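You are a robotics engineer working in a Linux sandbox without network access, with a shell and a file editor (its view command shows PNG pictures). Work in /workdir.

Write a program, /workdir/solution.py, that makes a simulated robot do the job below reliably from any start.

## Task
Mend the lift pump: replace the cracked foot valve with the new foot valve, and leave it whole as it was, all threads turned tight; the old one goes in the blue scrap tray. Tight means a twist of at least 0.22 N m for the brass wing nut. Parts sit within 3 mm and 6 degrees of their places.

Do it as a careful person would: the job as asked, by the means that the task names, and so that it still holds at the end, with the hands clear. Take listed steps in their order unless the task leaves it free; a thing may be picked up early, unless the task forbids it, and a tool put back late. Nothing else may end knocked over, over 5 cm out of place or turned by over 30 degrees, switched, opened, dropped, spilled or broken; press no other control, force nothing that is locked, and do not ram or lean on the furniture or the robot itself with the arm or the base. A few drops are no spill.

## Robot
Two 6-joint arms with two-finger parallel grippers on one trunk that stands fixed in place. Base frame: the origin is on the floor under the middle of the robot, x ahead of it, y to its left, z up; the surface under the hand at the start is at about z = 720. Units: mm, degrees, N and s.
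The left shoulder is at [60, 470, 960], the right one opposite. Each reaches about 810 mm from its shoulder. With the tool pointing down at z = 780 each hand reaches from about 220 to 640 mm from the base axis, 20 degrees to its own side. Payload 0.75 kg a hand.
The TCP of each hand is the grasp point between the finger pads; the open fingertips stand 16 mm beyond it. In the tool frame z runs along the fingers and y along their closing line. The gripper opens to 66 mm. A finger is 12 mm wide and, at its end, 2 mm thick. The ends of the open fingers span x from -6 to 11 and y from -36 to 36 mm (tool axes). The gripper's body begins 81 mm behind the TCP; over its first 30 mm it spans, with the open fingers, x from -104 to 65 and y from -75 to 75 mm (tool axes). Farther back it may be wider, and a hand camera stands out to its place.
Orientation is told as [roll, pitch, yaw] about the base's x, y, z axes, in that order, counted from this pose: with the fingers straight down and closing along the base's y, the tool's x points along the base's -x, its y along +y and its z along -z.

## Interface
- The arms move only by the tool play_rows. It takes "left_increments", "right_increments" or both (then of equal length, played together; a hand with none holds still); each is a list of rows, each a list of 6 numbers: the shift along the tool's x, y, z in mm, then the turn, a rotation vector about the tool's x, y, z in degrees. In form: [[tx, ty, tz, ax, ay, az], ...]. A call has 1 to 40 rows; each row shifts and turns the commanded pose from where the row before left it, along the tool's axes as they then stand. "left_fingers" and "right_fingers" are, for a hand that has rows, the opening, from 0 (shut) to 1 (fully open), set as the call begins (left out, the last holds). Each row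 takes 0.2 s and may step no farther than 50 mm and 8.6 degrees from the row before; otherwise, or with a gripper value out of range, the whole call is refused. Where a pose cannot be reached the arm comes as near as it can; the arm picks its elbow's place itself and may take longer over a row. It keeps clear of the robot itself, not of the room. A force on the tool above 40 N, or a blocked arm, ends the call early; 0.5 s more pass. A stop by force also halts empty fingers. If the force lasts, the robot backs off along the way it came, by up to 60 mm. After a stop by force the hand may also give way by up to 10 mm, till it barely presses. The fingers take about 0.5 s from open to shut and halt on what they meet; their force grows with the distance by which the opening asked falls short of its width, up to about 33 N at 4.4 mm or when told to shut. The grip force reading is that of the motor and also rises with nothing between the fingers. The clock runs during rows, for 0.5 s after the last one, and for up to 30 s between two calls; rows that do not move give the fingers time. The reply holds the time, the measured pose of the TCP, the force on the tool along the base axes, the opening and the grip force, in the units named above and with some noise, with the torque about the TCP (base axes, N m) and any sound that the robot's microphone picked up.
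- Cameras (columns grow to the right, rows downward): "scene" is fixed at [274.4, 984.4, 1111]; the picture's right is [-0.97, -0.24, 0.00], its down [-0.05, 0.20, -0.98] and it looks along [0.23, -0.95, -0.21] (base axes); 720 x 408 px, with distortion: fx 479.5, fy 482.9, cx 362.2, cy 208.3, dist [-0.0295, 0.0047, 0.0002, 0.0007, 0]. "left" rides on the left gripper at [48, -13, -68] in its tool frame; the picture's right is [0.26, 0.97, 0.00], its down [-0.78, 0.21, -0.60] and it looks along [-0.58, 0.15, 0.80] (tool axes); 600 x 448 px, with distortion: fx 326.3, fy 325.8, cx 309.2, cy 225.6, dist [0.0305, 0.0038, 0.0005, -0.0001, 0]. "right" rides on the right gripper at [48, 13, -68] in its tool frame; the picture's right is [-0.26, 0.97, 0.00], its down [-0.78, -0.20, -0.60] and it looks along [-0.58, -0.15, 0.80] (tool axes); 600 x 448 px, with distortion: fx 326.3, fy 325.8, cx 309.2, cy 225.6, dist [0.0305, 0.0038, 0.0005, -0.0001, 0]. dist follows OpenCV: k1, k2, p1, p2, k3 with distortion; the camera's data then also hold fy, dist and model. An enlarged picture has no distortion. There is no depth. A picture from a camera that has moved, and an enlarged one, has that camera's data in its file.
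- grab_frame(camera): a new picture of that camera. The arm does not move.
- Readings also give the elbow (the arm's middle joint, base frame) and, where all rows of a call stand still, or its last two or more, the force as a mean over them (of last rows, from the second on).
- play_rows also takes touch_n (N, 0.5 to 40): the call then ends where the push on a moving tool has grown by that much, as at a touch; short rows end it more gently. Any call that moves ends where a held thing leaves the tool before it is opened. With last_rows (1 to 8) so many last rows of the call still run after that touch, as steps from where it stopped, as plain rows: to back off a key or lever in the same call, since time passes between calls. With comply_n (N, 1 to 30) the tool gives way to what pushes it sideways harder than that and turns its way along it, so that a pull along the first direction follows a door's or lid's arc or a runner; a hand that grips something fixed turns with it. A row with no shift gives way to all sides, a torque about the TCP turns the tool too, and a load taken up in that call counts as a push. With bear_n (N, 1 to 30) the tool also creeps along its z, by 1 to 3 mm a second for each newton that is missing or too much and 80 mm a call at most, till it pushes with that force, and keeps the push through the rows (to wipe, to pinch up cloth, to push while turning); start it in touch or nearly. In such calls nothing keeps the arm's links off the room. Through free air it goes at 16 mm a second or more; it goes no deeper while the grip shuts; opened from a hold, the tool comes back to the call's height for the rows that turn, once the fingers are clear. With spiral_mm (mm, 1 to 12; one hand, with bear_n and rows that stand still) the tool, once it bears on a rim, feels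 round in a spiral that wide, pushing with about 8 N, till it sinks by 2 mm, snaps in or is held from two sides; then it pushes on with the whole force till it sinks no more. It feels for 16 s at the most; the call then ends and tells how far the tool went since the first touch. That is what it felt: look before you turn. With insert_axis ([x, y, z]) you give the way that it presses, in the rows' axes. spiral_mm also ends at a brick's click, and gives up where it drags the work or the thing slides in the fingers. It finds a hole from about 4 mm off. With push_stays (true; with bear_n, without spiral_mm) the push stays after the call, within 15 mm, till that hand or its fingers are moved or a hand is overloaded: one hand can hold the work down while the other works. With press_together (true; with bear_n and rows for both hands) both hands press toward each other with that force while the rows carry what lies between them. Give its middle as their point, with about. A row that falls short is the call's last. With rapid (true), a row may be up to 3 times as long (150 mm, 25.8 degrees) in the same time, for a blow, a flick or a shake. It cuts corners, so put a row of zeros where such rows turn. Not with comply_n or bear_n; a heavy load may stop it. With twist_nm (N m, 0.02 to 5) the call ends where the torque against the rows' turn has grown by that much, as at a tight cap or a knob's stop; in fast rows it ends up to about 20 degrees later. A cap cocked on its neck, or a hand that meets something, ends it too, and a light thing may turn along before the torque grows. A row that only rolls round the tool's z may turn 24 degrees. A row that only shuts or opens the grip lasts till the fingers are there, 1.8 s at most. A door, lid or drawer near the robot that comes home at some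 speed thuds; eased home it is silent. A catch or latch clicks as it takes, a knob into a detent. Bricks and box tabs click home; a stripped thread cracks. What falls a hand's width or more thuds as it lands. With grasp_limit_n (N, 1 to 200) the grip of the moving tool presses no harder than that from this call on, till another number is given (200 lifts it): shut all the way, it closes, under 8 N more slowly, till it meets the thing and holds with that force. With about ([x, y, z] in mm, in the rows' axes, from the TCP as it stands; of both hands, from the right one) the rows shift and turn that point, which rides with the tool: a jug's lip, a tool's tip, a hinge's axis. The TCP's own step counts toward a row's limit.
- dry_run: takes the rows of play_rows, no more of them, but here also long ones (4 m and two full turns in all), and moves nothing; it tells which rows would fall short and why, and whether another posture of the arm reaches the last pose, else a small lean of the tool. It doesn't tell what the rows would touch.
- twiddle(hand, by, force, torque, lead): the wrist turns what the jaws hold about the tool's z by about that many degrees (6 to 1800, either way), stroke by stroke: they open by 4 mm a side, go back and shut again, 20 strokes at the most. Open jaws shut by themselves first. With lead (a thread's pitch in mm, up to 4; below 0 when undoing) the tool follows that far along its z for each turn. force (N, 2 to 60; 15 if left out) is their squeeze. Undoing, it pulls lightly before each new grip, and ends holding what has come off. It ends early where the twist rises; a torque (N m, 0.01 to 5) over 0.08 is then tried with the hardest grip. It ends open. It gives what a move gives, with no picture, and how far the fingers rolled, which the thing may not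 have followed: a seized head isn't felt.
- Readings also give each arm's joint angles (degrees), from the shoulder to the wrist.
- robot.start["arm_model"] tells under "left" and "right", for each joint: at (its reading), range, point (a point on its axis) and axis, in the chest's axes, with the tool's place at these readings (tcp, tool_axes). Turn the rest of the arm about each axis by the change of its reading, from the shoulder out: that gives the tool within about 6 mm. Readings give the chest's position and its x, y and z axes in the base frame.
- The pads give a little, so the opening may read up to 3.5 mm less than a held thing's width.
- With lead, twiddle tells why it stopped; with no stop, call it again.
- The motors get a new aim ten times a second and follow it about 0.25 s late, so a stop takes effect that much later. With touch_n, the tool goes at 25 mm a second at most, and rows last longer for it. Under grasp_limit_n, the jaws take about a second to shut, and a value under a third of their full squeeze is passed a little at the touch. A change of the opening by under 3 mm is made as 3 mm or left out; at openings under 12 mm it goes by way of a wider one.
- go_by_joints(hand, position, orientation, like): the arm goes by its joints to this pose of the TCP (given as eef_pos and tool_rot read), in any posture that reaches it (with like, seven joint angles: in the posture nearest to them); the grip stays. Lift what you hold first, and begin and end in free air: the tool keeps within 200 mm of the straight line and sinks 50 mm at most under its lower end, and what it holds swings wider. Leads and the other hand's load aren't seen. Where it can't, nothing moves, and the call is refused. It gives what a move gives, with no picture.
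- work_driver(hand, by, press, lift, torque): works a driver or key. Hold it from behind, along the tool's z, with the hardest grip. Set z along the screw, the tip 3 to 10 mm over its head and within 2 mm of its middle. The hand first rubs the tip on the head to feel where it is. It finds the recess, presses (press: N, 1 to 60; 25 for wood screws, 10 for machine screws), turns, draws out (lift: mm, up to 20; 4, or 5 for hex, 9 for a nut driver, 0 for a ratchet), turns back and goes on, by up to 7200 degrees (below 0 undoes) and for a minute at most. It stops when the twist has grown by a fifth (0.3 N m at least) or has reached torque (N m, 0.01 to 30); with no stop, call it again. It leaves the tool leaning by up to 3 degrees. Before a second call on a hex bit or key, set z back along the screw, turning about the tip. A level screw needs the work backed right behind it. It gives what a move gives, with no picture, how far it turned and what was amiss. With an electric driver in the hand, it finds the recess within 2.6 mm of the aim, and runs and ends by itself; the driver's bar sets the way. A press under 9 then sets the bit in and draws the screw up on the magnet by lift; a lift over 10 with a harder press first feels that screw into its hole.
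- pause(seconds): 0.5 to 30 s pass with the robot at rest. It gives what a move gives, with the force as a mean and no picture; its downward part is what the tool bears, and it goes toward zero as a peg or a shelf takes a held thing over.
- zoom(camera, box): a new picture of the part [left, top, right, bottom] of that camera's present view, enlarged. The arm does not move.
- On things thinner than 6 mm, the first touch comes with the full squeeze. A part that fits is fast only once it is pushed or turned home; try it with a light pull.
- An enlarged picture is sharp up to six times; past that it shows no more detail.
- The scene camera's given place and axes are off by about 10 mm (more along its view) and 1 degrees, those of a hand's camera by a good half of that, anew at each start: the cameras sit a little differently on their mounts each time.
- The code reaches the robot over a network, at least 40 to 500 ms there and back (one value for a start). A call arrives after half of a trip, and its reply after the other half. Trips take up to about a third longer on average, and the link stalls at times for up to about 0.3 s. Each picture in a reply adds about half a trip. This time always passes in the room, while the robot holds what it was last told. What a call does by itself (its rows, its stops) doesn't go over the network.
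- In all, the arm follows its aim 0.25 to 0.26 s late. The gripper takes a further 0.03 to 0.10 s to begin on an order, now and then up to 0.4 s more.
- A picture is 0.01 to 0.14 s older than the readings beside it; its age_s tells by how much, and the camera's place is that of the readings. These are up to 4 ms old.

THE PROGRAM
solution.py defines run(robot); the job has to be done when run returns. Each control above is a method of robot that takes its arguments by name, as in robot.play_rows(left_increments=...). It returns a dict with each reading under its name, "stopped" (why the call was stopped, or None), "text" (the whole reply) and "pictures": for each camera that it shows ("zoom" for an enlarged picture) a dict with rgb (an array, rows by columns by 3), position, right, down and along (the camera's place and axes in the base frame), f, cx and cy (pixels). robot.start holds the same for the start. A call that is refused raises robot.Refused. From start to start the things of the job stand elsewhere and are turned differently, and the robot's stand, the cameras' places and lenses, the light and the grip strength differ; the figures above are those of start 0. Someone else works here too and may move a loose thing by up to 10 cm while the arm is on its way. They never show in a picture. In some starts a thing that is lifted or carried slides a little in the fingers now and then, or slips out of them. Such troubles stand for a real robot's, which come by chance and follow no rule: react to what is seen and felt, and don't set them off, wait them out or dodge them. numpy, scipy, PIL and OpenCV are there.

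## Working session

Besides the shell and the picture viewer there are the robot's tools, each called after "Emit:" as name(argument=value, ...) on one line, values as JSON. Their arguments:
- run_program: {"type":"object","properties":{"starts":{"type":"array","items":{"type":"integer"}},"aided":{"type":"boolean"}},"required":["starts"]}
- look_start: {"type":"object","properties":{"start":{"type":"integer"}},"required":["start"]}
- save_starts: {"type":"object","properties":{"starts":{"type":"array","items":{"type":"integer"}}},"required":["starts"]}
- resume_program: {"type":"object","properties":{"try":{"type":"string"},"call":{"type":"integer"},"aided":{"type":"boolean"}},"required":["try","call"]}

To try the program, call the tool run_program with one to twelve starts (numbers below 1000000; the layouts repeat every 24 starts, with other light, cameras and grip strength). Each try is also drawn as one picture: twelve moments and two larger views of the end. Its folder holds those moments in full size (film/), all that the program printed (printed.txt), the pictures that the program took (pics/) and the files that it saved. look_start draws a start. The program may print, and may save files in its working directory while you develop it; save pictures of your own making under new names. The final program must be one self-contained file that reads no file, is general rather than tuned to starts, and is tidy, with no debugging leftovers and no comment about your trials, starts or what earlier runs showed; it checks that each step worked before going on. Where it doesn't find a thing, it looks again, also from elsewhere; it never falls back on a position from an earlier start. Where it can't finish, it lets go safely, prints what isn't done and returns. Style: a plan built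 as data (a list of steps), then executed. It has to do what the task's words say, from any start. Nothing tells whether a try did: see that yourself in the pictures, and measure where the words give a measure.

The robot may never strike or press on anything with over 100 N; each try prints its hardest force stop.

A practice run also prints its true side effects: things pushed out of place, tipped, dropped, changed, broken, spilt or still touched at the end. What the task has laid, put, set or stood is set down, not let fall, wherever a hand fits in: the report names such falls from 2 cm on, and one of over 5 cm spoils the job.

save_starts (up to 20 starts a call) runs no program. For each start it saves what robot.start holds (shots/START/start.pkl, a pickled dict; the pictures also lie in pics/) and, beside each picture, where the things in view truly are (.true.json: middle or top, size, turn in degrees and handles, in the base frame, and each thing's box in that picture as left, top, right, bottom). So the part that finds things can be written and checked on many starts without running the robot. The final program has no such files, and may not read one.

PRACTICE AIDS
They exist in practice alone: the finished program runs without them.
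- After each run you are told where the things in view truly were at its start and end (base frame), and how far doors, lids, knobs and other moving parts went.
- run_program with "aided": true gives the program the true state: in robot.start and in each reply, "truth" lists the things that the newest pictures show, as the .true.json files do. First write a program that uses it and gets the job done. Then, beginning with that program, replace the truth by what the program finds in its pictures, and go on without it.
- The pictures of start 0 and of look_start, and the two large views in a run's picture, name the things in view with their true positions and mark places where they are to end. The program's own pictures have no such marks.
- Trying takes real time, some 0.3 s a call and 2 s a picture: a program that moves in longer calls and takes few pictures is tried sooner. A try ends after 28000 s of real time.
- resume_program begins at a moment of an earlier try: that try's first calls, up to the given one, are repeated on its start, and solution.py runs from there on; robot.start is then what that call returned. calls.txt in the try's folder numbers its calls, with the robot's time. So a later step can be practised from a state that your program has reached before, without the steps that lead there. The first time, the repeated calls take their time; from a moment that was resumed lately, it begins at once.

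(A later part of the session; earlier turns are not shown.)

```bash
cd /workdir && cat src/a_*.py src/b_*.py src/c_*.py
```

```text
import re
from typing import NamedTuple

import cv2
import numpy as np
from scipy.spatial import ConvexHull
from scipy.spatial.transform import Rotation as Rot

# ---------------------------------------------------------------- poses (4 x 4; mm and degrees)

DOWN = np.diag([-1.0, 1.0, -1.0, 1.0])


def pose(shift=(0, 0, 0), turn=(0, 0, 0)):
    T = np.eye(4)
    T[:3, :3] = Rot.from_rotvec(turn, degrees=True).as_matrix()
    T[:3, 3] = shift
    return T


def nudge(x):
    return pose(x[:3], x[3:6])


def upright(x, y, z, yaw=0.0):
    return pose((x, y, z), (0, 0, yaw))


def inv(T):
    out = np.eye(4)
    out[:3, :3] = T[:3, :3].T
    out[:3, 3] = -T[:3, :3].T @ T[:3, 3]
    return out


def apply(T, points):
    return np.asarray(points, float) @ T[:3, :3].T + T[:3, 3]


def turn_of(T):
    return Rot.from_matrix(T[:3, :3]).as_rotvec(degrees=True)


def six(T):
    return np.r_[T[:3, 3], turn_of(T)]


def yaw_of(T):
    """Heading of the y axis, counted from the world's y; good for parts and for the tool."""
    return np.degrees(np.arctan2(-T[0, 1], T[1, 1]))


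def lean_of(T):
    return np.degrees(np.arccos(min(1.0, abs(T[2, 2]))))


def leans(T):
    return lean_of(T) > 4


def swing_of(T):
    """The turn that leans the tool from straight down to this pose."""
    axis = np.cross((0, 0, -1), T[:3, 2])
    return axis * lean_of(T) / (norm(axis) + 1e-12)


def tilt_of(T):
    return np.degrees(np.arccos(np.clip(T[2, 2], -1, 1)))


def wrap(angle, period=360.0):
    return (angle + period / 2) % period - period / 2


def shifted(T, shift):
    return pose(shift) @ T


def raised(T, height):
    return shifted(T, (0, 0, height))


def gap(T, goal):
    return np.r_[goal[:3, 3] - T[:3, 3], turn_of(goal @ inv(T))]


def norm(v):
    return np.linalg.norm(v, axis=-1)


def ramp(x, low, high):
    return np.clip((x - low) / (high - low), 0, 1)


# ---------------------------------------------------------------- shapes

NONE, WOOD, GREEN, BRASS, RED, STEEL, LEATHER, BLUE, DARK, PAPER = range(10)
GREYS = (NONE, STEEL, PAPER)


class Hull:
    """A convex lump of one paint. One painted NONE is a hole in the other lumps of its part."""

    def __init__(self, points, paint, traced=True):
        self.points, self.paint, self.traced = np.asarray(points, float), paint, traced
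        hull = ConvexHull(self.points)
        planes, face = np.unique(np.round(hull.equations, 5) + 0.0, axis=0, return_inverse=True)
        self.normals, self.offsets = planes[:, :3], -planes[:, 3]
        self.middle = (self.points.min(0) + self.points.max(0)) / 2
        self.radius = norm(self.points - self.middle).max()
        edges = np.array([(*np.delete(hull.simplices[i], k), face[i], face[j])
                          for i, near in enumerate(hull.neighbors) for k, j in enumerate(near) if j > i])
        bend = np.sum(self.normals[edges[:, 2]] * self.normals[edges[:, 3]], 1)
        self.edges, self.sharp = edges[bend < 0.99999], bend[bend < 0.99999] < 0.8

    def span(self, eye, rays):
        """Distances at which unit rays from the eye enter and leave."""
        enter, leave = np.full(len(rays), np.inf), np.full(len(rays), -np.inf)
        to = self.middle - eye
        near = np.nonzero(to @ to - (rays @ to) ** 2 < self.radius ** 2)[0]
        slope = rays[near] @ self.normals.T
        t = (self.offsets - self.normals @ eye) / np.where(np.abs(slope) < 1e-12, 1e-12, slope)
        enter[near] = np.where(slope < 0, t, 0).max(1, initial=0)
        leave[near] = np.where(slope >= 0, t, 1e9).min(1, initial=1e9)
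        return enter, leave

    def distance(self, points):
        """How far, at the least, the nearest of the points lies outside."""
        near = points[norm(points - self.middle) < self.radius + 40]
        return (near @ self.normals.T - self.offsets).max(1).min(initial=40.0)

    def outline(self, eye):
        """The edges that can show as lines from the eye, as pairs of point numbers."""
        front = (self.normals @ eye > self.offsets)[self.edges[:, 2:]]
        shown = (front[:, 0] != front[:, 1]) | (self.sharp & (front[:, 0] | (self.paint == NONE)))
        return self.edges[shown, :2]


def ring(r, z, at=(0, 0), n=48):
    a = np.arange(n) * 2 * np.pi / n
    r *= 2 / (1 + np.cos(np.pi / n))
    return np.c_[at[0] + r * np.cos(a), at[1] + r * np.sin(a), np.full(n, z)]


def turned(profile, paint, at=(0, 0), n=48, traced=True):
    return Hull(np.vstack([ring(r, z, at, n) for r, z in profile]), paint, traced)


def drum(r, z0, z1, paint, at=(0, 0), n=48, traced=True):
    return turned([(r, z0), (r, z1)], paint, at, n, traced)


def prism(corners, z0, z1, paint, traced=True):
    return Hull([(x, y, z) for x, y in corners for z in (z0, z1)], paint, traced)


def box(xs, ys, zs, paint=DARK, traced=True):
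    return prism([(x, y) for x in xs for y in ys], *zs, paint, traced)


def rounded(half_x, half_y, r, z):
    return np.vstack([ring(r, z, (sx * (half_x - r), sy * (half_y - r)), 16) for sx in (1, -1) for sy in (1, -1)])


def pipe(a, b, r, paint, traced=True):
    R = Rot.align_vectors([np.subtract(b, a)], [[0, 0, 1]])[0].as_matrix()
    return Hull(np.vstack([ring(r, 0, n=24) @ R.T + end for end in (a, b)]), paint, traced)


def skin(hulls):
    """Points a few mm apart along the edges of a shape."""
    points = np.vstack([np.linspace(a, b, 2 + int(norm(a - b) / 4))
                        for h in hulls if h.paint != NONE for a, b in h.points[h.edges[:, :2]]])
    return points[np.unique(np.round(points / 4), axis=0, return_index=True)[1]]


def cast(bodies, rays):
    """Depth, paint and body number of the first hit of each ray; bodies are (hulls, pose in the camera)."""
    depth, paint, who = np.full(len(rays), np.inf), np.zeros(len(rays), int), np.full(len(rays), -1)
    for i, (hulls, T) in enumerate(bodies):
        eye, local = inv(T)[:3, 3], rays @ T[:3, :3]
        holes = [h.span(eye, local) for h in hulls if h.paint == NONE]
        for h in hulls:
            if h.paint == NONE:
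                continue
            enter, leave = h.span(eye, local)
            for hole_in, hole_out in holes + holes[-2::-1]:
                enter = np.where((hole_in <= enter + 0.05) & (enter < hole_out), hole_out, enter)
            hit = (enter < leave - 0.05) & (enter < depth)
            depth[hit], paint[hit], who[hit] = enter[hit], h.paint, i
    return depth, paint, who


# ---------------------------------------------------------------- the pump's parts
# The world frame is the pump's: origin on the table under its axis, the spout toward -x, the tie rods on y.
# A part's own origin is the middle of its underside.

TABLE_Z = 720.0
ROD_Y, ROD_TOP, PLUNGER_STROKE = 52.0, 162.0, 59.0
PITCH, THREAD_TOP = 1.25, 159.4
PLATE, PLATE_TOP, FOOT = np.array([65.0, 100.0]), 20.0, 38.0
HEAD, HEAD_TOP = np.array([29.0, 65.0]), 12.0
TRAY, TRAY_FLOOR = np.array([47.0, 62.0]), 4.0
SIDES = (1, -1)


def base_shape():
    """The wooden plate with its label, the foot with its inlet pipe, and the tie rods on their lugs."""
    plate = [(sx * (PLATE[0] - chamfer), sy * (PLATE[1] - chamfer), z) for sx in SIDES for sy in SIDES
             for chamfer, z in ((0, 0), (0, PLATE_TOP - 1.5), (1.5, PLATE_TOP))]
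    lugs = [np.vstack([ring(9, z, (0, side * ROD_Y), 24) for z in (20, 32)]
                      + [(x, side * 28, z) for x in (-22, 22) for z in (20, 32)]) for side in SIDES]
    return [Hull(plate, WOOD), box((-63.3, -41), (-50.3, 10), (19, 20.1), PAPER),
            drum(FOOT, 20, 48.5, GREEN), drum(29.5, 36, 48.5, NONE), pipe((35, 0, 30), (85, 0, 30), 7, BRASS, traced=False),
            *[Hull(lug, GREEN, traced=False) for lug in lugs],
            *[turned([(3.9, 32), (3.9, ROD_TOP - 0.3), (3.6, ROD_TOP)], STEEL, (0, side * ROD_Y), 24) for side in SIDES]]


def valve_shape(disc, boss):
    return [drum(27, 0, 4, disc), turned([(11, 4), (11, 21.5), (9.5, 23)], boss, n=32)]


def barrel_shape():
    elbow = pose((-52.1, 0, 61.3))
    spout = [apply(elbow @ pose(turn=(0, -bend - 90, 0)), ring(7.85, on, (10.3, 0), 24))
             for bend, on in ((0, -26.1), (0, 0), (30, 0), (60, 0), (60, 14))]
    return [drum(28, 0, 100, GREEN), drum(23, 0, 100, NONE), pipe((-26, 0, 71.6), (-32.5, 0, 71.6), 9.2, GREEN),
            *[Hull(np.vstack(pair), GREEN) for pair in zip(spout, spout[1:])]]


def head_shape():
    web = [(-8, -ROD_Y), (8, -ROD_Y), (28.2, 0), (8, ROD_Y), (-8, ROD_Y), (-28.2, 0)]
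    return [drum(28.8, 0, 12, GREEN), *[drum(12.9, 0, 12, GREEN, (0, side * ROD_Y), 32) for side in SIDES],
            prism(web, 0.6, 11.4, GREEN), drum(12.9, 12, 24, BRASS, n=32), drum(5.7, 0, 24, NONE, n=24),
            *[drum(4.5, 0, 12, NONE, (0, side * ROD_Y), 24) for side in SIDES]]


def nut_shape():
    wing = [(8, 2), (8, 12), (12.4, 25), (19.6, 25), (22, 17.8), (18.1, 10), (12, 2)]
    return [drum(9.45, 0, 12.9, BRASS, n=32), drum(4.2, 0, 12.9, NONE, n=24),
            *[Hull([(x, side * y, z) for x in (-2.2, 2.2) for y, z in wing], BRASS) for side in SIDES]]


def tray_shape():
    label = box((-50.2, -49), (-36, 36), (2, 25), PAPER)
    return [Hull(np.vstack([rounded(*TRAY, 11, 0), *(rounded(*TRAY + 3, 14, z) for z in (4, 28))]), BLUE),
            Hull(np.vstack([rounded(*TRAY, 11, z) for z in (TRAY_FLOOR, 28)]), NONE), label]


SHAPES = {
    "base": base_shape(),
    "old valve": valve_shape(DARK, GREEN),
    "new valve": valve_shape(LEATHER, BRASS),
    "barrel": barrel_shape(),
    "plunger": [drum(22.5, 0, 22, LEATHER), turned([(5, 22), (5, 129.5), (3.5, 131)], STEEL, n=24)],
    "head": head_shape(),
    "left nut": nut_shape(),
    "right nut": nut_shape(),
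    "knob": [drum(11.9, 0, 16, RED), turned([(11.9, 16), (17.9, 19.5), (17.9, 31.2), (10.6, 37)], RED)],
    "tray": tray_shape(),
}
SKINS = {name: skin(hulls) for name, hulls in SHAPES.items()}
BOUNDS = {name: box(*zip(points.min(0), points.max(0))) for name, points in SKINS.items()}
SEATS = {"base": np.eye(4), "old valve": upright(0, 0, 36), "new valve": upright(0, 0, 36), "barrel": upright(0, 0, 40),
         "plunger": upright(0, 0, 59), "head": upright(0, 0, 140), "left nut": upright(0, ROD_Y, 152),
         "right nut": upright(0, -ROD_Y, 152), "knob": upright(0, 0, 174)}

# The fingertips stand 16 mm beyond the TCP, and their middle lies a little toward the camera.
TIP = np.array([3.5, 0.0, 16.0])
FULL_OPENING = 66.0


def finger_shape(side):
    def section(up):
        return [(x, side * y, 16 - up) for x in (-1.44 - 0.37 * up, 8.46 + 0.2 * up)
                for y in (-0.2 + 0.1 * up, 1.6 + 0.43 * up)]
    knuckle = [(14 + 15 * np.cos(a), side * y, -47 + 15 * np.sin(a))
               for a in np.arange(12) * np.pi / 6 for y in (8, 25)]
    return [Hull(section(0) + section(48), DARK),
            Hull(knuckle + section(48) + [(-30, side * 8, -55), (-30, side * 28, -55)], DARK, traced=False),
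            box((-16, 21), (side * 8, side * 28), (-75, -58), traced=False)]


FINGERS = {side: finger_shape(side) for side in SIDES}


def hand_shape(camera_side):
    """The hand behind its fingers: rail, motor, wrist, a bracket with its housing, and the camera on its stalk."""
    return [box((-19, 20), (-76, 76), (-98, -73)), box((-36, 18), (-19, 19), (-130, -86)),
            box((-40, 22), (-32, 32), (-200, -126)),
            Hull([(x, y, z) for x, z in ((-36, -86), (-72, -113), (-72, -135), (-36, -135)) for y in (-17, 17)], DARK),
            Hull([(x, y, z) for x, z in ((-68, -113), (-106, -94), (-122, -118), (-80, -138)) for y in (-25, 25)], DARK),
            box((20, 66), (3 * camera_side, 23 * camera_side), (-97, -74))]


HANDS = {"left": hand_shape(-1), "right": hand_shape(1)}


def finger_bodies(mount, opening):
    return [(FINGERS[s], inv(mount) @ pose((0, s * opening / 2, 0))) for s in SIDES]


# ---------------------------------------------------------------- pictures

def paint_maps(image):
    """How much each pixel looks like each paint, after taking out the colour cast."""
    log, light = np.log(image + 6), image.mean(2)
    rg, gb = log[..., 0] - log[..., 1], log[..., 1] - log[..., 2]
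    pale = (light > np.percentile(light, 60)) & (np.abs(rg) < 0.35) & (np.abs(gb) < 0.35)
    if pale.sum() > 200:
        rg, gb = rg - np.median(rg[pale]), gb - np.median(gb[pale])
    light = light / np.percentile(light, 85)
    grey = ramp(np.hypot(rg, gb), 0.3, 0.16)
    maps = np.zeros((10, *light.shape), np.float32)
    maps[GREEN] = ramp(rg, -0.12, -0.35) * ramp(gb, -0.12, 0.02)
    maps[BLUE] = ramp(gb, -0.15, -0.4) * ramp(rg, -0.05, -0.25)
    maps[RED] = ramp(rg - gb, 0.3, 0.6) * ramp(rg, 0.25, 0.6)
    maps[BRASS] = ramp(gb, 0.2, 0.5) * ramp(gb - rg, 0.1, 0.35) * ramp(rg, -0.1, 0.05)
    maps[WOOD] = ramp(rg, 0.12, 0.35) * ramp(rg - gb, 0.6, 0.35) * ramp(rg - gb, -0.3, -0.1)
    maps[LEATHER] = ramp(rg, 0.12, 0.3) * ramp(gb, 0.12, 0.35)
    maps[DARK] = grey * ramp(light, 0.55, 0.4)
    maps[PAPER] = grey * ramp(light, 0.4, 0.6)
    maps[STEEL] = 0.3 * grey
    maps[NONE] = 0.4 * grey * ramp(light, 0.45, 0.7)
    return maps


class View:
    """A picture without distortion, its paint maps and the camera pose that came with it."""

    def __init__(self, picture):
        self.focal = np.array([picture["f"], picture.get("fy", picture["f"])], float)
        self.centre = np.array([picture["cx"], picture["cy"]], float)
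        self.rgb = np.ascontiguousarray(picture["rgb"])
        self.size = np.array(self.rgb.shape[1::-1])
        if picture.get("dist") is not None:
            K = np.vstack([np.c_[np.diag(self.focal), self.centre], [0, 0, 1]])
            grid = cv2.initUndistortRectifyMap(K, np.array(picture["dist"], float), None, K,
                                               self.rgb.shape[1::-1], cv2.CV_32FC1)
            self.rgb = cv2.remap(self.rgb, *grid, cv2.INTER_CUBIC, borderMode=cv2.BORDER_REPLICATE)
        axes = np.array([picture["right"], picture["down"], picture["along"]], float).T
        self.given = pose(picture["position"], Rot.from_matrix(axes).as_rotvec(degrees=True))
        self.image = cv2.GaussianBlur(self.rgb.astype(np.float32), (0, 0), 0.6)
        self.maps = paint_maps(self.image)

    def project(self, points):
        return points[..., :2] / np.maximum(points[..., 2:], 1) * self.focal + self.centre

    def rays(self, pixels):
        rays = np.c_[(pixels - self.centre) / self.focal, np.ones(len(pixels))]
        return rays / norm(rays)[:, None]

    def inside(self, pixels, margin=5):
        return np.all((pixels > margin) & (pixels < self.size - 1 - margin), -1)


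def sample(image, pixels):
    pixels = pixels.astype(np.float32)
    return cv2.remap(image, pixels[..., 0], pixels[..., 1], cv2.INTER_LINEAR, borderMode=cv2.BORDER_REPLICATE)


class Outline:
    """Points along the lines where the first `traced` bodies should show a change of paint."""

    def __init__(self, view, bodies, traced, spacing=4.0):
        found = [np.zeros((0, 7))]
        for i, (hulls, T) in enumerate(bodies[:traced]):
            eye = inv(T)[:3, 3]
            for h in hulls:
                if not h.traced:
                    continue
                a, b = h.points[h.outline(eye).T]
                length = norm(view.project(apply(T, a)) - view.project(apply(T, b))).clip(1e-6, 1500) / spacing
                run = np.r_[0, np.cumsum(length)]
                at = np.arange(0.5, run[-1])
                k = np.searchsorted(run, at) - 1
                along = (b - a)[k]
                found.append(np.c_[a[k] + along * ((at - run[k]) / length[k])[:, None],
                                   along / norm(along)[:, None], np.full(len(k), i)])
        found = np.vstack(found)
        self.points, self.who = found[:, :3], found[:, 6].astype(int)
        seen = self.placed(bodies)
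        pixels = view.project(seen)
        across = (view.project(self.placed(bodies, 0.1 * found[:, 3:6])) - pixels)[:, ::-1] * [1, -1]
        across /= norm(across)[:, None] + 1e-9
        k = np.nonzero((seen[:, 2] > 15) & view.inside(pixels))[0]
        probes = np.vstack([pixels[k] + d * across[k] for d in (0, -0.4, 0.4, -2, 2)])
        depth, paint, _ = (a.reshape(5, -1) for a in cast(bodies, view.rays(probes)))
        far = norm(seen[k])
        clear = ((depth[0] > far - 0.6) & (depth[1:3].min(0) < far + 4)
                 & (paint[1] != paint[2]) & (paint[1] == paint[3]) & (paint[2] == paint[4]))
        k = k[clear]
        self.points, self.who, self.pixels, self.across = self.points[k], self.who[k], pixels[k], across[k]
        self.before, self.after = paint[1][clear], paint[2][clear]
        self.view, self.targets, self.matched = view, self.pixels, np.zeros(len(k), bool)

    def placed(self, bodies, offset=0.0):
        T = np.array([T for _, T in bodies])[self.who]
        return np.einsum("nij,nj->ni", T[:, :3, :3], self.points + offset) + T[:, :3, 3]

    def match(self, reach):
        """Seeks, across each line, the place where the picture shows the expected change; between greys, any change."""
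        t = np.arange(-reach - 3, reach + 3.01, 0.5)
        path = self.pixels[:, None] + t[None, :, None] * self.across[:, None]
        likeness = np.zeros(path.shape[:2], np.float32)
        for paint in set(self.before) | set(self.after):
            sign = (self.before == paint) * 1.0 - (self.after == paint)
            likeness += sign[:, None] * sample(self.view.maps[paint], path)
        n = len(t) - 12
        change = sum(likeness[:, 6 - j:6 - j + n] - likeness[:, 6 + j:6 + j + n] for j in range(2, 7)) / 5
        colour = sample(self.view.image, path)
        step = norm(colour[:, 7:7 + n] - colour[:, 5:5 + n])
        both_grey = np.isin(self.before, GREYS) & np.isin(self.after, GREYS)
        change[both_grey] = ramp(step[both_grey], 3, 25)
        peak = np.zeros(step.shape, bool)
        peak[:, 1:-1] = (step[:, 1:-1] >= step[:, :-2]) & (step[:, 1:-1] > step[:, 2:])
        merit = peak * change.clip(0, 1) * np.sqrt(step) * np.exp(-0.5 * (t[6:-6] / reach) ** 2)
        i, j = np.arange(len(step)), merit.argmax(1).clip(1, n - 2)
        left, top, right = step[i, j - 1], step[i, j], step[i, j + 1]
        offset = t[6 + j] + 0.25 * np.clip((left - right) / np.minimum(left - 2 * top + right, -1e-3), -1, 1)
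        self.targets = self.pixels + offset[:, None] * self.across
        self.matched = peak[i, j] & (change[i, j] > 0.25) & (top > 1.5)

    def misses(self, bodies):
        return np.sum((self.view.project(self.placed(bodies)) - self.targets) * self.across, 1)


class Fit:
    """Moves bodies till their outlines lie on the picture's.

    place(x) gives the bodies for the unknowns x, which are scaled so that each is 0 +- 1 beforehand.
    """

    def __init__(self, view, place, traced, x, reaches):
        self.x, self.cov = np.array(x, float), np.eye(len(x))
        for reach in reaches:
            self.outline = line = Outline(view, place(self.x), traced, 4.0 if reach < 10 else 6.0)
            if len(line.who) < 8:
                break
            line.match(reach)
            miss = line.misses(place(self.x))
            J = np.array([line.misses(place(self.x + d)) - miss for d in np.eye(len(x)) * 1e-3]).T * 1e3
            move = np.zeros(len(x))
            for scale in reach * np.array([0.6, 0.45, 0.35, 0.25]):
                weight = line.matched / (1 + ((miss + J @ move) / scale) ** 2) / max(1.5, scale) ** 2
                self.cov = np.linalg.inv(J.T @ (J * weight[:, None]) + np.eye(len(x)))
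                move = -self.cov @ (J.T @ (weight * miss) + self.x)
            self.x = self.x + move
        self.bodies = place(self.x)
        slack = np.maximum(1.3, 0.35 * view.focal[0] / line.placed(self.bodies)[:, 2])
        self.hits = line.matched & (np.abs(line.misses(self.bodies)) < slack)

    def count(self, bodies=None):
        """How many points of these bodies were looked for, and how many were found."""
        own = np.ones(len(self.hits), bool) if bodies is None else np.isin(self.outline.who, bodies)
        return int(own.sum()), int(self.hits[own].sum())

    def share(self, bodies=None):
        sought, found = self.count(bodies)
        return found / (sought + 5)

    def merit(self, bodies=None):
        sought, found = self.count(bodies)
        return found - 0.6 * (sought - found)

    def shows(self, bodies=None, share=0.45):
        return self.count(bodies)[1] >= 15 and self.share(bodies) > share

    def lacks(self, bodies):
        return self.count(bodies)[0] >= 40 and self.share(bodies) < 0.3
```

```bash
cd /workdir && cat src/d_*.py src/e_*.py
```

```text
# ---------------------------------------------------------------- finding things in a picture

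def dots(r, z, paint, weight, n=8):
    return [(*point, paint, weight / n) for point in ring(r, z, n=n)]


# Where, about a thing's axis, its paints should (+) and should not (-) show, however it is turned.
MARKS = {
    "pump": [*(d for z in (50, 80, 110, 140) for d in dots(12, z, GREEN, 0.25, 4)), *dots(6, 197, RED, 0.6, 4),
             *dots(56, 20, WOOD, 0.7, 12), *dots(130, 90, GREEN, -0.7), *dots(130, 0, WOOD, -0.4)],
    "barrel": [*dots(20, 112, GREEN, 0.6), *dots(10, 50, GREEN, 0.4), *dots(90, 112, GREEN, -1)],
    "new valve": [*dots(4, 20, BRASS, 0.5), *dots(16, 10, LEATHER, 0.7), *dots(16, 10, WOOD, -0.3),
                  *dots(42, 4, LEATHER, -1, 12), *dots(42, 4, WOOD, 0.7, 12)],
    "old valve": [*dots(4, 20, GREEN, 0.5), *dots(16, 10, DARK, 0.7), *dots(42, 4, DARK, -1, 12)],
    "nut": [*dots(6, 9, BRASS, 1), *dots(22, 4, LEATHER, -0.6, 12), *dots(22, 4, WOOD, 0.5, 12), *dots(34, 9, BRASS, -1, 12)],
    "knob": [*dots(8, 22, RED, 1), *dots(38, 22, RED, -1, 12)],
    "tray": [*dots(20, 15, BLUE, 0.4), *dots(42, 15, BLUE, 0.6), *dots(100, 15, BLUE, -1, 12)],
}

# How a loose part can rest: the headings worth trying when it stands, and its tilts and spins when it has fallen.
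HEADINGS = {"barrel": range(0, 360, 30), "valve": [0], "nut": range(0, 180, 30), "knob": [0], "tray": range(0, 360, 30)}
FALLS = {"knob": [(73, 0), (90, 0), (180, 0)], "valve": [(133, 0), (180, 0)],
         "nut": [(44, 90), (90, 19), (90, -19), (121, 0), (180, 0)]}


def kind_of(name):
    return name.split()[-1]


def middle_of(name, T):
    return apply(T, (0, 0, BOUNDS[name].middle[2]))


def resting(name, T, place):
    """A part's pose, shifted so that its middle is over a place and its lowest point is at that height."""
    return shifted(T, np.subtract(place, (*middle_of(name, T)[:2], apply(T, SKINS[name])[:, 2].min())))


def rests(name, place):
    """Poses that a part may have at a place."""
    kind = kind_of(name)
    turns = [upright(0, 0, 0, heading) @ pose(turn=(0, tilt, 0)) @ upright(0, 0, 0, spin)
             for tilt, spin in [(0, 0), *FALLS.get(kind, ())]
             for heading in (range(0, 360, 36) if tilt % 180 else HEADINGS[kind])]
    return [resting(name, T, place) for T in turns]


def stands(T):
    return tilt_of(T) < 25


def spots(view, camera, marks, middle, reach, step, shown=1.0):
    """The three places on the table, best first, where the colours of the shown pixels suit the marks."""
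    run = np.arange(-reach, reach + 1, step)
    x, y = np.meshgrid(middle[0] + run, middle[1] + run)
    seen = apply(inv(camera), np.stack([x, y, 0 * x], -1))
    score, maps = np.zeros(x.shape, np.float32), view.maps * shown
    for *offset, paint, weight in marks:
        pixels = view.project(seen + np.array(offset) @ camera[:3, :3]).clip(-9, 2000)
        score += weight * sample(maps[paint], pixels) * view.inside(pixels, 0)
    score = cv2.GaussianBlur(score, (0, 0), 1.0)
    peaks = np.argwhere((score >= cv2.dilate(score, np.ones((9, 9)))) & (score > 0.2))
    return [(x[i, j], y[i, j]) for i, j in sorted(peaks, key=lambda p: -score[p[0], p[1]])[:3]]


def narrowing(view, distance, error):
    """How far, round by round, to seek edges that are at first off by about this many mm."""
    first = float(np.clip(error * view.focal[0] / distance, 4, 40))
    return [*np.geomspace(first, 2.5, 2 + int(np.log(first / 2.5) / 0.4)), 2]


def find_mount(views, nominal):
    """Where the camera sits on the hand, and how surely, from the fingers' outline at several openings."""
    mount, root = nominal, np.diag([5, 5, 9, 0.45, 0.45, 0.45])
    starts = [np.array([x, 0, z, 0, 0, 0]) for x in (0, -1.3, 1.3) for z in (0, -1.2, 1.2)]
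    for view, opening in views:
        def place(x):
            return finger_bodies(mount @ nudge(root @ x), opening)

        fit = max((Fit(view, place, 2, x, narrowing(view, 80, 9)) for x in starts), key=lambda f: f.count()[1])
        if fit.share() > 0.6:
            mount, root, starts = mount @ nudge(root @ fit.x), root @ np.linalg.cholesky(fit.cov), starts[:1]
    return (mount, root @ root.T) if len(starts) == 1 else None


WHOLE_PUMP = ["base", "barrel", "head", "knob"]


def find_pump(view, camera, doubt, middle, reach, yaws):
    """The best fit of the whole pump to a picture whose camera is off by about `doubt`, or None."""
    best, spread = None, np.r_[doubt, 15, 15, 15]
    for x0, y0 in spots(view, camera, MARKS["pump"], middle, reach, 6):
        reaches = narrowing(view, norm(camera[:3, 3] - (x0, y0, 80)), 24)
        for yaw in yaws:
            def pump(x, start=upright(x0, y0, 0, yaw)):
                return start @ upright(*(x * spread)[6:8], 0, x[8] * spread[8])

            def place(x):
                T = inv(camera @ nudge(x[:6] * spread[:6])) @ pump(x)
                return [(SHAPES[name], T @ SEATS[name]) for name in WHOLE_PUMP]

            fit = Fit(view, place, len(WHOLE_PUMP), np.zeros(9), reaches)
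            fit.pump, fit.camera = pump(fit.x), camera @ nudge(fit.x[:6] * spread[:6])
            if fit.count()[1] > 50 and (best is None or fit.share() > best.share()):
                best = fit
        if best and best.share() > 0.6:
            break
    return best if best and best.share() > 0.45 else None


# ---------------------------------------------------------------- the arm

class Trouble(Exception):
    """Something did not work."""


class Slip(Trouble):
    """A part has left the fingers."""


class Cramped(Trouble):
    """The hand has no room for its usual grasp."""


class Chain:
    """The arm's six joints as the robot describes them; the last counts to the left, seen from over the tool."""
    USED = [0, 1, 3, 4, 5, 6]

    def __init__(self, start, hand):
        model, chest = start["arm_model"][hand], np.array(start["chest position"], float)
        self.tool = pose(model["tcp"] + chest, Rot.from_matrix(np.array(model["tool_axes"]).T).as_rotvec(degrees=True))
        self.points, self.axes = np.array(model["point"])[self.USED] + chest, np.array(model["axis"])[self.USED]
        self.signs = np.r_[np.ones(5), -np.sign(self.axes[5] @ self.tool[:3, 2])]
        self.zero, self.ranges = np.array(model["at"])[self.USED] * self.signs, np.array(model["range"])[self.USED]
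        self.points[5], self.axes[5] = self.tool[:3, 3], -self.tool[:3, 2]
        self.axes /= norm(self.axes)[:, None]

    def forward(self, q):
        """The tool's pose and how it moves with each joint, per degree."""
        T, points, axes = np.eye(4), [], []
        turns = Rot.from_rotvec(self.axes * (q - self.zero)[:, None], degrees=True).as_matrix()
        for point, axis, R in zip(self.points, self.axes, turns):
            points.append(apply(T, point))
            axes.append(T[:3, :3] @ axis)
            joint = np.eye(4)
            joint[:3, :3], joint[:3, 3] = R, point - R @ point
            T = T @ joint
        T = T @ self.tool
        return T, np.vstack([np.radians(np.cross(axes, T[:3, 3] - points)).T, np.transpose(axes)])

    def spare(self, q):
        """How many degrees the joints keep from their ends, and the wrist from being straight."""
        return min((q - self.ranges[:, 0]).min(), (self.ranges[:, 1] - q).min(), q[4] * np.cos(np.radians(q[3])) - 8)

    def inverse(self, goal, q):
        for _ in range(20):
            T, J = self.forward(q)
            step = np.linalg.solve(J.T @ J + 1e-4 * np.eye(6), J.T @ gap(T, goal))
            q = q + step / max(1.0, np.abs(step).max() / 20)
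            if np.abs(step).max() < 1e-2:
                break
        return q


class Calibration:
    """A Kalman filter for where the hand and its camera truly are, given the joint readings."""
    STAND, ZEROS, SAG, MOUNT, LOCAL = slice(0, 6), slice(6, 11), slice(11, 14), slice(14, 20), slice(20, 26)
    LOCAL_SPREAD = np.array([0.6, 0.6, 0.6, 0.2, 0.2, 0.2])

    def __init__(self, chain, origin, mount, mount_cov):
        self.chain, self.stand0, self.mount0 = chain, inv(origin), mount
        self.x = np.zeros(26)
        self.cov = np.diag(np.r_[25, 25, 4, 0.3, 0.3, 6, 1, 1.5, 2.5, 2.5, 2.5, 0.4, 0.4, 0.4,
                                 np.zeros(6), self.LOCAL_SPREAD] ** 2)
        self.cov[self.MOUNT, self.MOUNT] = mount_cov
        self.last_q = None

    def stand(self, x=None):
        """The robot's base frame in the world."""
        return nudge((self.x if x is None else x)[self.STAND]) @ self.stand0

    def mount(self, x=None):
        """The camera on the hand."""
        return self.mount0 @ nudge((self.x if x is None else x)[self.MOUNT])

    def tool(self, q, x=None):
        x = self.x if x is None else x
        lever = self.chain.forward(q)[1][2, [1, 2, 4]] / 8
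        bent = q + np.r_[0, x[self.ZEROS]]
        bent[[1, 2, 4]] += x[self.SAG] * lever
        return self.stand(x) @ self.chain.forward(bent)[0] @ nudge(x[self.LOCAL])

    def camera(self, q, x=None):
        return self.tool(q, x) @ self.mount(x)

    def joints(self, goal, q):
        """The readings near q, but with the elbow bent, at which the tool will truly be at the goal."""
        q = np.r_[q[:2], max(q[2], 25), q[3:]]
        for _ in range(3):
            q = self.chain.inverse(self.chain.forward(q)[0] @ inv(self.tool(q)) @ goal, q)
        return q

    def expect(self, q):
        """The camera's pose at these readings, and a root of its covariance."""
        kept = 0.0 if self.last_q is None else np.exp(-0.05 - np.abs(q - self.last_q).max() / 25)
        fade = np.r_[np.ones(20), np.full(6, kept)]
        self.x, self.cov, self.last_q = self.x * fade, self.cov * np.outer(fade, fade), q
        self.cov[self.LOCAL, self.LOCAL] += np.diag(self.LOCAL_SPREAD ** 2) * (1 - kept ** 2)
        camera = self.camera(q)
        self.slopes = np.array([six(inv(camera) @ self.camera(q, self.x + d)) for d in np.eye(26) * 1e-3]).T * 1e3
        self.root = np.linalg.cholesky(self.slopes @ self.cov @ self.slopes.T)
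        return camera, self.root

    def learn(self, x, cov):
        """Takes in what a picture said of the pose last expected, in units of that root."""
        gain = self.cov @ np.linalg.solve(self.root, self.slopes).T
        self.x = self.x + gain @ x
        self.cov = self.cov - gain @ (np.eye(6) - cov) @ gain.T


class Arm:
    """Moves one arm to true poses.

    Each joint is a spring that sticks within a band. Its aim is the wanted reading, plus its droop, plus the
    band in the way it goes, plus the stretch that makes the tool push up or down with the wanted force.
    """
    BAND = np.array([0.33, 0.72, 0.5, 0.12, 0.2, 0.3])
    DROOP = np.array([0.0, -0.75, 0.4, 0.0, -0.45, 0.0])
    STIFFNESS = np.array([43.0, 265.0, 227.0, 20.0, 37.0, 22.0])  # N m a radian
    WRIST, REACH, ROLL = np.array([0.0, 0.0, -200.0]), 592.0, 171.0

    def __init__(self, robot, hand):
        self.robot, self.hand = robot, hand
        self.chain = Chain(robot.start, hand)
        self.heard = []
        self.read(robot.start)
        self.aim, self.droop, self.way, self.load = self.q.copy(), self.DROOP.copy(), np.zeros(6), 0.0
        self.given_mount = inv(self.chain.forward(self.q)[0]) @ View(robot.start["pictures"][hand]).given
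        self.calibration = Calibration(self.chain, upright(0, 0, TABLE_Z), self.given_mount, np.eye(6))

    def read(self, reply):
        self.reply = reply
        self.heard += re.findall(r"heard: (.*)", reply["text"])
        T = np.eye(4)
        T[:3, :3] = Rot.from_euler("xyz", self.reading("tool_rot"), degrees=True).as_matrix()
        T = shifted(T @ DOWN, self.reading("eef_pos"))
        q = self.reading("joint angles")[Chain.USED] * self.chain.signs
        there, J = self.chain.forward(q)
        weight = np.array([0.5, 0.5, 0.5, 0.7, 0.7, 0.7])
        self.q = q + np.linalg.lstsq(np.vstack([J * weight[:, None], np.eye(6)]),
                                     np.r_[gap(there, T) * weight, np.zeros(6)], rcond=None)[0]

    def reading(self, name):
        return np.array(self.reply[f"{self.hand}_{name}"], float)

    @property
    def opening(self):
        return float(self.reading("grip_width"))

    @property
    def tool(self):
        return self.calibration.tool(self.q)

    @property
    def shoulder(self):
        return apply(self.calibration.stand(), self.chain.points[1])

    def picture(self):
        """A new view of the hand's camera, and the joint readings that go with it."""
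        view = View(self.robot.grab_frame(camera=self.hand)["pictures"][self.hand])
        return view, self.chain.inverse(view.given @ inv(self.given_mount), self.q)

    def stretch(self, goal):
        return norm(apply(goal, self.WRIST) - self.shoulder)

    def azimuth(self, point):
        to = np.asarray(point)[:2] - self.shoulder[:2]
        return np.degrees(np.arctan2(to[1], to[0]))

    def roll_at(self, goal):
        """About what the last joint reads at a pose."""
        bias = self.calibration.x[Calibration.ZEROS][-1]
        return wrap(yaw_of(goal) - self.azimuth(apply(goal, self.WRIST)) - bias)

    def can_take(self, goal):
        """Whether the joints keep well clear of their ends at a pose."""
        return self.chain.spare(self.calibration.joints(goal, np.r_[self.q[:3], 0, 80, self.roll_at(goal)])) > 10

    def within_reach(self, goal):
        """The pose, leant outward about the fingertips by as much as the arm needs to reach it."""
        pivot = upright(*apply(goal, TIP), self.azimuth(goal[:3, 3]))
        for _ in range(30):
            excess = self.stretch(goal) - self.REACH
            if excess < 0.02:
                return goal
            goal = pivot @ pose(turn=(0, -min(excess / 3.8, 3), 0)) @ inv(pivot) @ goal
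            if lean_of(goal) > 60:
                break
        raise Trouble("a place is out of reach")

    def play(self, aims, opening=None, **options):
        """Plays rows through these joint aims. Gives why it stopped, if it did."""
        if opening is not None:
            options[f"{self.hand}_fingers"] = float(np.clip(opening / FULL_OPENING, 0, 1))
        last, steps = self.aim, []
        for aim in aims:
            whole = six(inv(self.chain.forward(last)[0]) @ self.chain.forward(aim)[0])
            only_roll = np.abs(aim - last)[:5].max() < 1e-9
            rows = abs(aim - last)[5] / 23 if only_roll else max(norm(whole[:3]) / 45, norm(whole[3:]) / 8)
            steps += list(np.linspace(last, aim, max(1, int(np.ceil(rows))) + 1)[1:])
            last = aim
        poses = [self.chain.forward(q)[0] for q in [self.aim] + steps]
        rows = [np.round(six(inv(a) @ b), 5).tolist() for a, b in zip(poses, poses[1:])]
        for first in range(0, len(rows), 40):
            self.read(self.robot.play_rows(**{f"{self.hand}_increments": rows[first:first + 40]}, **options))
            self.aim = steps[min(first + 40, len(steps)) - 1]
            if self.reply["stopped"]:
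                self.aim, self.way = self.q.copy(), np.zeros(6)
                self.droop = np.clip(self.droop, self.DROOP - 0.5, self.DROOP + 0.5)
                if "left the tool" in self.reply["stopped"]:
                    raise Slip("a part slipped out of the fingers")
                return self.reply["stopped"]
            if "out of reach" in self.reply["text"]:
                self.aim, self.way = self.q + self.offset(self.q), np.zeros(6)
                return "out of reach"
        return None

    def line(self, start, goal, speed):
        """Poses a row apart on the straight way between two; between far different leans the tool comes upright."""
        shift, swings = goal[:3, 3] - start[:3, 3], (swing_of(start), swing_of(goal))
        level = [pose(turn=-swing) @ T for swing, T in zip(swings, (start, goal))]
        spin = wrap(yaw_of(level[1]) - yaw_of(level[0]))
        spin += 360 * np.round((self.roll_at(level[1]) - self.roll_at(level[0]) - spin) / 360)
        change = norm(swings[1] - swings[0])
        dip = ramp(change, 20, 40)
        n = int(np.ceil(max(norm(shift) / (speed * 0.2), abs(spin) / 7.5, change * (1 + dip) / 3, 1e-3) * 1.3))
        t = np.arange(1, n + 1) / n
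        for s in t - 0.3 * np.sin(2 * np.pi * t) / (2 * np.pi):
            swing = (swings[0] * (1 - s) + swings[1] * s) * (1 - dip * np.sin(np.pi * s))
            between = pose(turn=swing) @ upright(0, 0, 0, spin * s) @ level[0]
            between[:3, 3] = start[:3, 3] + shift * s
            yield self.within_reach(between)

    def path(self, goals, speed):
        """Joint readings along straight lines through the goals."""
        path = [self.q]
        for start, goal in zip([self.tool, *goals], goals):
            for between in self.line(start, goal, speed):
                path.append(self.calibration.joints(between, path[-1]))
        if min(map(self.chain.spare, path[1:])) < min(self.chain.spare(self.q), 0) - 1:
            raise Trouble("the joints cannot go that way")
        return path[1:]

    def offset(self, q, lift=0.0):
        """What to add to the readings q to hold them against the droop, the load and this further force."""
        return self.droop + (self.load + lift) * self.chain.forward(q)[1][2] * 3.283 / self.STIFFNESS

    def follow(self, path, opening=None, learn=0.0, **options):
        """Plays a path of readings. In free air it may learn how far the joints hang back, where that moves the tool."""
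        aims, anchor, run = [], self.q.copy(), np.zeros(6)
        for before, q, after in zip([self.q] + path, path, path[1:] + path[-1:]):
            going = np.abs(after - anchor) > 0.1
            way = np.where(going, np.sign(after - anchor), self.way)
            anchor, run = np.where(going, q, anchor), np.where(way == self.way, run, 0) + np.abs(q - before)
            self.way = way
            aims.append(q + self.offset(q) + way * self.BAND)
        stopped = self.play(aims + aims[-1:], opening, **options)
        if not stopped:
            _, effects, ways = np.linalg.svd(self.chain.forward(self.q)[1])
            telling = ways[effects > 0.4]
            self.droop += learn * (run > 0.5) * (telling.T @ telling @ (path[-1] - self.q))
        return stopped

    def move(self, *goals, speed=150.0, opening=None):
        """Goes through the goals in free air."""
        stopped = self.follow(self.path(goals, speed), opening, learn=0.5)
        if stopped:
            raise Trouble(f"the arm was stopped: {stopped}")
        if norm(self.tool[:3, 3] - self.within_reach(goals[-1])[:3, 3]) > 15:
            raise Trouble("the arm did not get to where it was sent")

    def feel(self, *goals, speed=30.0):
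        """Goes through the goals as far as what it touches lets it."""
        return self.follow(self.path(goals, speed))

    def settle(self, goal, within=0.7, tries=3):
        """Comes down on a goal in free air, all joints running, till the readings agree with it."""
        for _ in range(tries):
            off = gap(self.tool, goal)
            if norm(off[:2]) < within and abs(off[2]) < 2 and norm(off[3:]) < 0.8:
                return
            q = self.calibration.joints(goal, self.q)
            back = self.calibration.joints(self.within_reach(raised(goal, 15)), q) - q
            back = np.where(back < -0.05, -1, 1) * np.maximum(np.abs(back), 0.8)
            start = [self.q + (q + back - self.q) * s for s in (0.5, 1)]
            stopped = self.follow(start + [q + back * s for s in (1, 0.85, 0.6, 0.35, 0.15, 0.04, 0)], learn=0.85)
            if stopped:
                raise Trouble(f"the arm was stopped: {stopped}")

    def touch_up(self, goal):
        """Makes good what the joints' friction has left of a way to a goal, but presses on nothing hard."""
        for _ in range(8):
            off = apply(goal, TIP) - apply(self.tool, TIP)
            if norm(off[:2]) < 1.6 and abs(off[2]) < 1.8:
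                return
            J = self.calibration.stand()[:3, :3] @ self.chain.forward(self.q)[1][:3]
            strain, most = J @ (self.aim - self.q - self.offset(self.q)), 1.5 * np.abs(J) @ self.BAND + 2
            slack = (strain * off < 0) & (np.abs(off) > 1.5)
            step = np.clip(strain * ~slack + off, -most, most) - strain
            if norm(step) < 0.7 or self.play([self.aim + np.linalg.pinv(J) @ step] * 2):
                return

    def rub(self, radius):
        """Goes round in a widening spiral and comes back to the middle."""
        tool, turns = self.tool, np.arange(1, 25) / 8
        reach = radius * np.minimum(0.25 + turns / 2.5, (3 - turns) * 2).clip(0, 1)
        goals = [shifted(tool, (r * np.cos(a), r * np.sin(a), 0)) for r, a in zip(reach, 2 * np.pi * turns)]
        self.follow([self.calibration.joints(goal, self.q) for goal in goals])

    def bear(self, lift, rows=3, over=None):
        """Pulls up (or, below zero, pushes down) with this force from where the tool stands, or plumb over a pose."""
        start = self.tool if over is None else raised(over, self.tool[2, 3] - over[2, 3])
        q = self.calibration.joints(self.within_reach(start), self.q)
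        push = self.chain.forward(q)[1][2]
        self.way = np.where(np.abs(push) > 1.5, np.sign(lift * push), 0.0)
        aim = q + self.offset(q, lift) + self.way * self.BAND
        return self.play([*np.linspace(self.aim, aim, rows + 1)[1:], aim])

    def relax(self):
        self.bear(0.0, 1)

    def roll(self, angle, step=23.0, **options):
        """Turns the last joint alone; above zero is to the left, seen from above."""
        n, self.way[5] = int(np.ceil(abs(angle) / step)), np.sign(angle)
        return self.play([self.aim + np.eye(6)[5] * angle * k / n for k in range(1, n + 1)], **options)

    def grip(self, opening, **options):
        self.play([self.aim] * 3, opening, **options)
        return self.opening
```

```bash
cd /workdir && cat src/f_*.py
```

```text
# ---------------------------------------------------------------- knowing where things are

# How far a part may be from where it is thought to be: along and about x, y and z.
SEATED = np.array([0.7, 0.7, 0.4, 0.3, 0.3, 2.0])
SHIFTED = np.array([1.5, 1.5, 3.0, 1.0, 1.0, 5.0])
ON_ROD = np.array([0.3, 0.3, 0.5, 0.3, 0.3, 12.0])
SLIDING = np.array([0.7, 0.7, 5.0, 0.3, 0.3, 0.0])
ON_TABLE = np.array([10.0, 10.0, 0.0, 0.0, 0.0, 10.0])
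FALLEN = np.array([10.0, 10.0, 0.5, 2.5, 2.5, 18.0])
RIDING = np.array([0.4, 0.4, 0.3, 0.3, 0.3, 3.0])
JOLTED = np.array([2.5, 2.5, 0.3, 0.3, 0.3, 10.0])
HANGING = np.array([0.7, 0.7, 3.0, 1.5, 0.5, 2.0])
IN_HAND = np.array([2.0, 0.8, 2.0, 1.0, 2.5, 4.0])  # in the tool's axes, at the fingertips
HAND = "hand"

# The hand keeps out from behind the pump, where the leaflet leans, and off the robot's own stand.
BEHIND_PUMP = np.array([(0.55 * z, y, z) for z in range(0, 340, 14) for y in range(-350, 351, 14)])
OWN_STAND = np.array([(x, y, z) for y in range(-640, 641, 16)
                      for x, z in ((185, 790), (185, 815), (185, 840), (160, 840), (140, 840), (140, 880), (140, 920))])


class Bench:
    """Where each part is thought to be: in the world, in the hand, or riding on another part."""

    def __init__(self, arm):
        self.arm, self.carriers, self.head_play = arm, {}, RIDING
        self.places = {name: seat for name, seat in SEATS.items() if name != "new valve"}

    def where(self, name, places=None, tool=None):
        T, carrier = (places or self.places)[name], self.carriers.get(name)
        if carrier == HAND:
            return (self.arm.tool if tool is None else tool) @ T
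        return T if carrier is None else self.where(carrier, places, tool) @ T

    def put(self, name, T, carrier=None):
        """Notes that a part has this pose in the world and from now on moves with the carrier."""
        frame = self.arm.tool if carrier == HAND else self.where(carrier) if carrier else np.eye(4)
        self.places[name], self.carriers[name] = inv(frame) @ T, carrier

    def riders(self, carrier):
        direct = [name for name, its in self.carriers.items() if its == carrier]
        return direct + [name for rider in direct for name in self.riders(rider)]

    def with_head(self, name, spread):
        """What is loose when a part is: the head has some play on the barrel that carries it."""
        return {name: spread, **({"head": self.head_play} if self.carriers.get("head") == name else {})}

    def fit(self, shot, loose, guess, error, eye=None):
        """Fits the camera and the loose parts, each free by its six spreads, to a picture."""
        view, q = shot
        calibration = self.arm.calibration
        camera, root, mount = calibration.camera(q), calibration.root, calibration.mount()
        known = {**self.places, **guess}
        traced = list(dict.fromkeys([*loose, *(rider for name in loose for rider in self.riders(name)), "base"]))
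        names = traced + [name for name in known if name not in traced]
        spreads = np.array([FALLEN if spread is ON_TABLE and not stands(known[name]) else spread
                            for name, spread in loose.items()]).reshape(-1, 6)
        pivots = [TIP if loose[name] is IN_HAND else known[name][:3, 3] for name in loose]
        fingers = finger_bodies(mount, self.arm.opening)

        def places(x):
            moves = np.zeros(spreads.shape)
            moves[spreads > 0] = x[6:] * spreads[spreads > 0]
            return {**known, **{name: pose(pivot + move[:3], move[3:]) @ shifted(known[name], -pivot)
                                for name, move, pivot in zip(loose, moves, pivots)}}

        def bodies(x):
            there, moved = camera @ nudge(root @ x[:6]), places(x)
            tool, from_world = there @ inv(mount), inv(there)
            return [(SHAPES[name], from_world @ self.where(name, moved, tool)) for name in names] + fingers

        x = np.zeros(6 + np.count_nonzero(spreads))
        if eye is not None:
            x[:6] = np.linalg.solve(root, six(inv(camera) @ eye))
        reaches = narrowing(view, norm(apply(bodies(x)[0][1], BOUNDS[names[0]].middle)), error)
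        fit = Fit(view, bodies, len(traced), x, reaches)
        fit.names, fit.places, fit.guess = traced, places(fit.x), guess
        fit.own = {name: [traced.index(part) for part in (name, *self.riders(name))] for name in traced}
        return fit

    def look(self, loose, error=4.0, guesses=({},), shot=None, eye=None):
        """Takes in what a picture shows of the loose parts. Gives the names of those that it shows.

        Of several guesses at the first part the best is taken; the first wins if it is good or nearly as good.
        """
        shot = shot or self.arm.picture()
        calibration, fits = self.arm.calibration, []
        calibration.expect(shot[1])
        for guess in guesses:
            seats = {name: SEATS[name] for name in loose if loose[name] is SEATED}
            fits.append(self.fit(shot, loose, {**seats, **guess}, error, eye))
            own = fits[0].own[fits[0].names[0]]
            if fits[0].share(own) > 0.8:
                break
        fit = max(fits, key=lambda f: f.merit(own) + 3 * (f is fits[0]))
        seen = [name for name in loose if fit.shows(fit.own[name], 0.36 if loose[name] is SEATED else 0.45)
                and not fit.lacks(fit.own[name][:1])]
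        if len(seen) < len(loose):
            guess = {name: T for name, T in fit.guess.items() if name in seen}
            fit = self.fit(shot, {name: loose[name] for name in seen}, guess, error, eye)
        if not fit.shows():
            return []
        mount = calibration.mount()
        calibration.learn(fit.x[:6], fit.cov[:6, :6])
        for name in seen:
            in_hand = self.carriers.get(name) == HAND
            self.places[name] = (calibration.mount() @ inv(mount) if in_hand else np.eye(4)) @ fit.places[name]
        return seen + ["base"] * fit.shows(fit.own["base"])

    def over_tray(self, point):
        return "tray" in self.places and np.all(np.abs(apply(inv(self.where("tray")), point)[:2]) < TRAY)

    def unexplained(self, name, shot):
        """Which pixels show neither the fingers nor a known thing that could be taken for this part."""
        (view, q), calibration = shot, self.arm.calibration
        from_world = inv(calibration.camera(q))
        bodies = [(SHAPES[other], from_world @ self.where(other)) for other in self.places
                  if other != name and other not in self.riders(name)]
        grid = np.stack(np.meshgrid(*(np.arange(1.5, n, 4) for n in view.size)), -1)
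        paint = cast(bodies + finger_bodies(calibration.mount(), self.arm.opening), view.rays(grid.reshape(-1, 2)))[1]
        grounds = [NONE, WOOD, PAPER, BLUE, *{GREEN} - {hull.paint for hull in SHAPES[name]}]
        free = np.isin(paint, grounds).reshape(grid.shape[:2]).astype(np.float32)
        return cv2.resize(cv2.erode(free, np.ones((3, 3))), view.rgb.shape[1::-1])

    def shelves(self, name):
        """What a loose part can come to rest on, over the table: the middle and the half size of each top."""
        plate = (upright(0, 0, PLATE_TOP), PLATE)
        if kind_of(name) in ("nut", "knob"):
            return [plate, (raised(self.where("head"), HEAD_TOP), HEAD)]
        return [(SEATS[name], np.full(2, 15)), plate] if name in SEATS else []

    def hints(self, name, shot, middle, reach):
        """Where on the table, in the tray or on the pump, within reach of the middle, a part's colours show."""
        camera, marks, places = self.arm.calibration.camera(shot[1]), MARKS.get(name) or MARKS[kind_of(name)], []
        for x, y in spots(shot[0], camera, marks, middle, reach, 3, self.unexplained(name, shot)):
            low = np.array([x, y, 0.0])
            if (np.abs(low[:2]) - PLATE).max() > 0:
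                places.append(low + (0, 0, TRAY_FLOOR * (name != "tray" and self.over_tray(low))))
            for shelf, half in self.shelves(name):
                high = low + (camera[:3, 3] - low) * shelf[2, 3] / camera[2, 3]
                in_foot = half is PLATE and norm(high[:2]) < FOOT
                if (np.abs(apply(inv(shelf), high)[:2]) - half).max() < 5 and not in_foot:
                    places.append(high)
        return places

    def spot(self, name, shot, places, guesses=()):
        """Tries a loose part in these poses, and in all that it may have at each of the places."""
        error, loose = 4 + BOUNDS[name].radius / 4, self.with_head(name, ON_TABLE)
        return any(name in self.look(loose, error, [{name: T} for T in (*guesses, *rests(name, place))], shot)
                   for place in places)

    def obstacles(self, but=()):
        """Points on all that stands about, but for these parts and what the hand carries."""
        skipped = {*but, *self.riders(HAND), *(rider for name in but for rider in self.riders(name))}
        farthest = max(self.where(name)[0, 3] for name in self.places if name not in self.riders(HAND))
        return np.vstack([BEHIND_PUMP + (max(80, farthest + 35), 0, 0), apply(self.arm.calibration.stand(), OWN_STAND),
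                          *(apply(self.where(name), SKINS[name]) for name in self.places if name not in skipped)])

    def room(self, tool, opening, points, cargo=()):
        """How near the hand at a pose, and the cargo in it, comes to the points."""
        local = apply(inv(tool), points[norm(points - tool[:3, 3]) < 280])
        beside = np.c_[local[:, 0], np.abs(local[:, 1]) - opening / 2, local[:, 2]]
        body = HANDS[self.arm.hand]
        lowest = min(apply(tool, hull.points)[:, 2].min() for hull in body)
        return min(lowest, *(hull.distance(local) for hull in body), *(hull.distance(beside) for hull in FINGERS[1]),
                   *(BOUNDS[name].distance(apply(inv(self.where(name, tool=np.eye(4))), local)) for name in cargo))

    def is_narrow(self, tool, opening):
        return self.room(tool, opening, self.obstacles(), self.riders(HAND)) < 11

    def travel(self, goal, opening=None):
        """Goes up as little as needed, across, and down to the goal."""
        arm, points, cargo = self.arm, self.obstacles(), self.riders(HAND)
        start, widest = arm.tool, max(arm.opening, opening or 0)
        for height in max(start[2, 3], goal[2, 3]) + np.arange(0, 330, 15):
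            up, over = raised(start, height - start[2, 3]), raised(goal, height - goal[2, 3])
            if all(self.room(T, widest, points, cargo) > 12 for T in arm.line(up, over, 100)):
                break
        else:
            raise Trouble("the hand finds no free way")
        if height > start[2, 3] and self.is_narrow(start, arm.opening):
            arm.move(up, speed=70)
            up = arm.tool
        if height > goal[2, 3] and self.is_narrow(goal, opening or arm.opening):
            arm.move(up, over, opening=opening)
            arm.settle(arm.within_reach(over), 1.0)
            arm.move(goal, speed=60)
        else:
            arm.move(up, over, goal, opening=opening)
```

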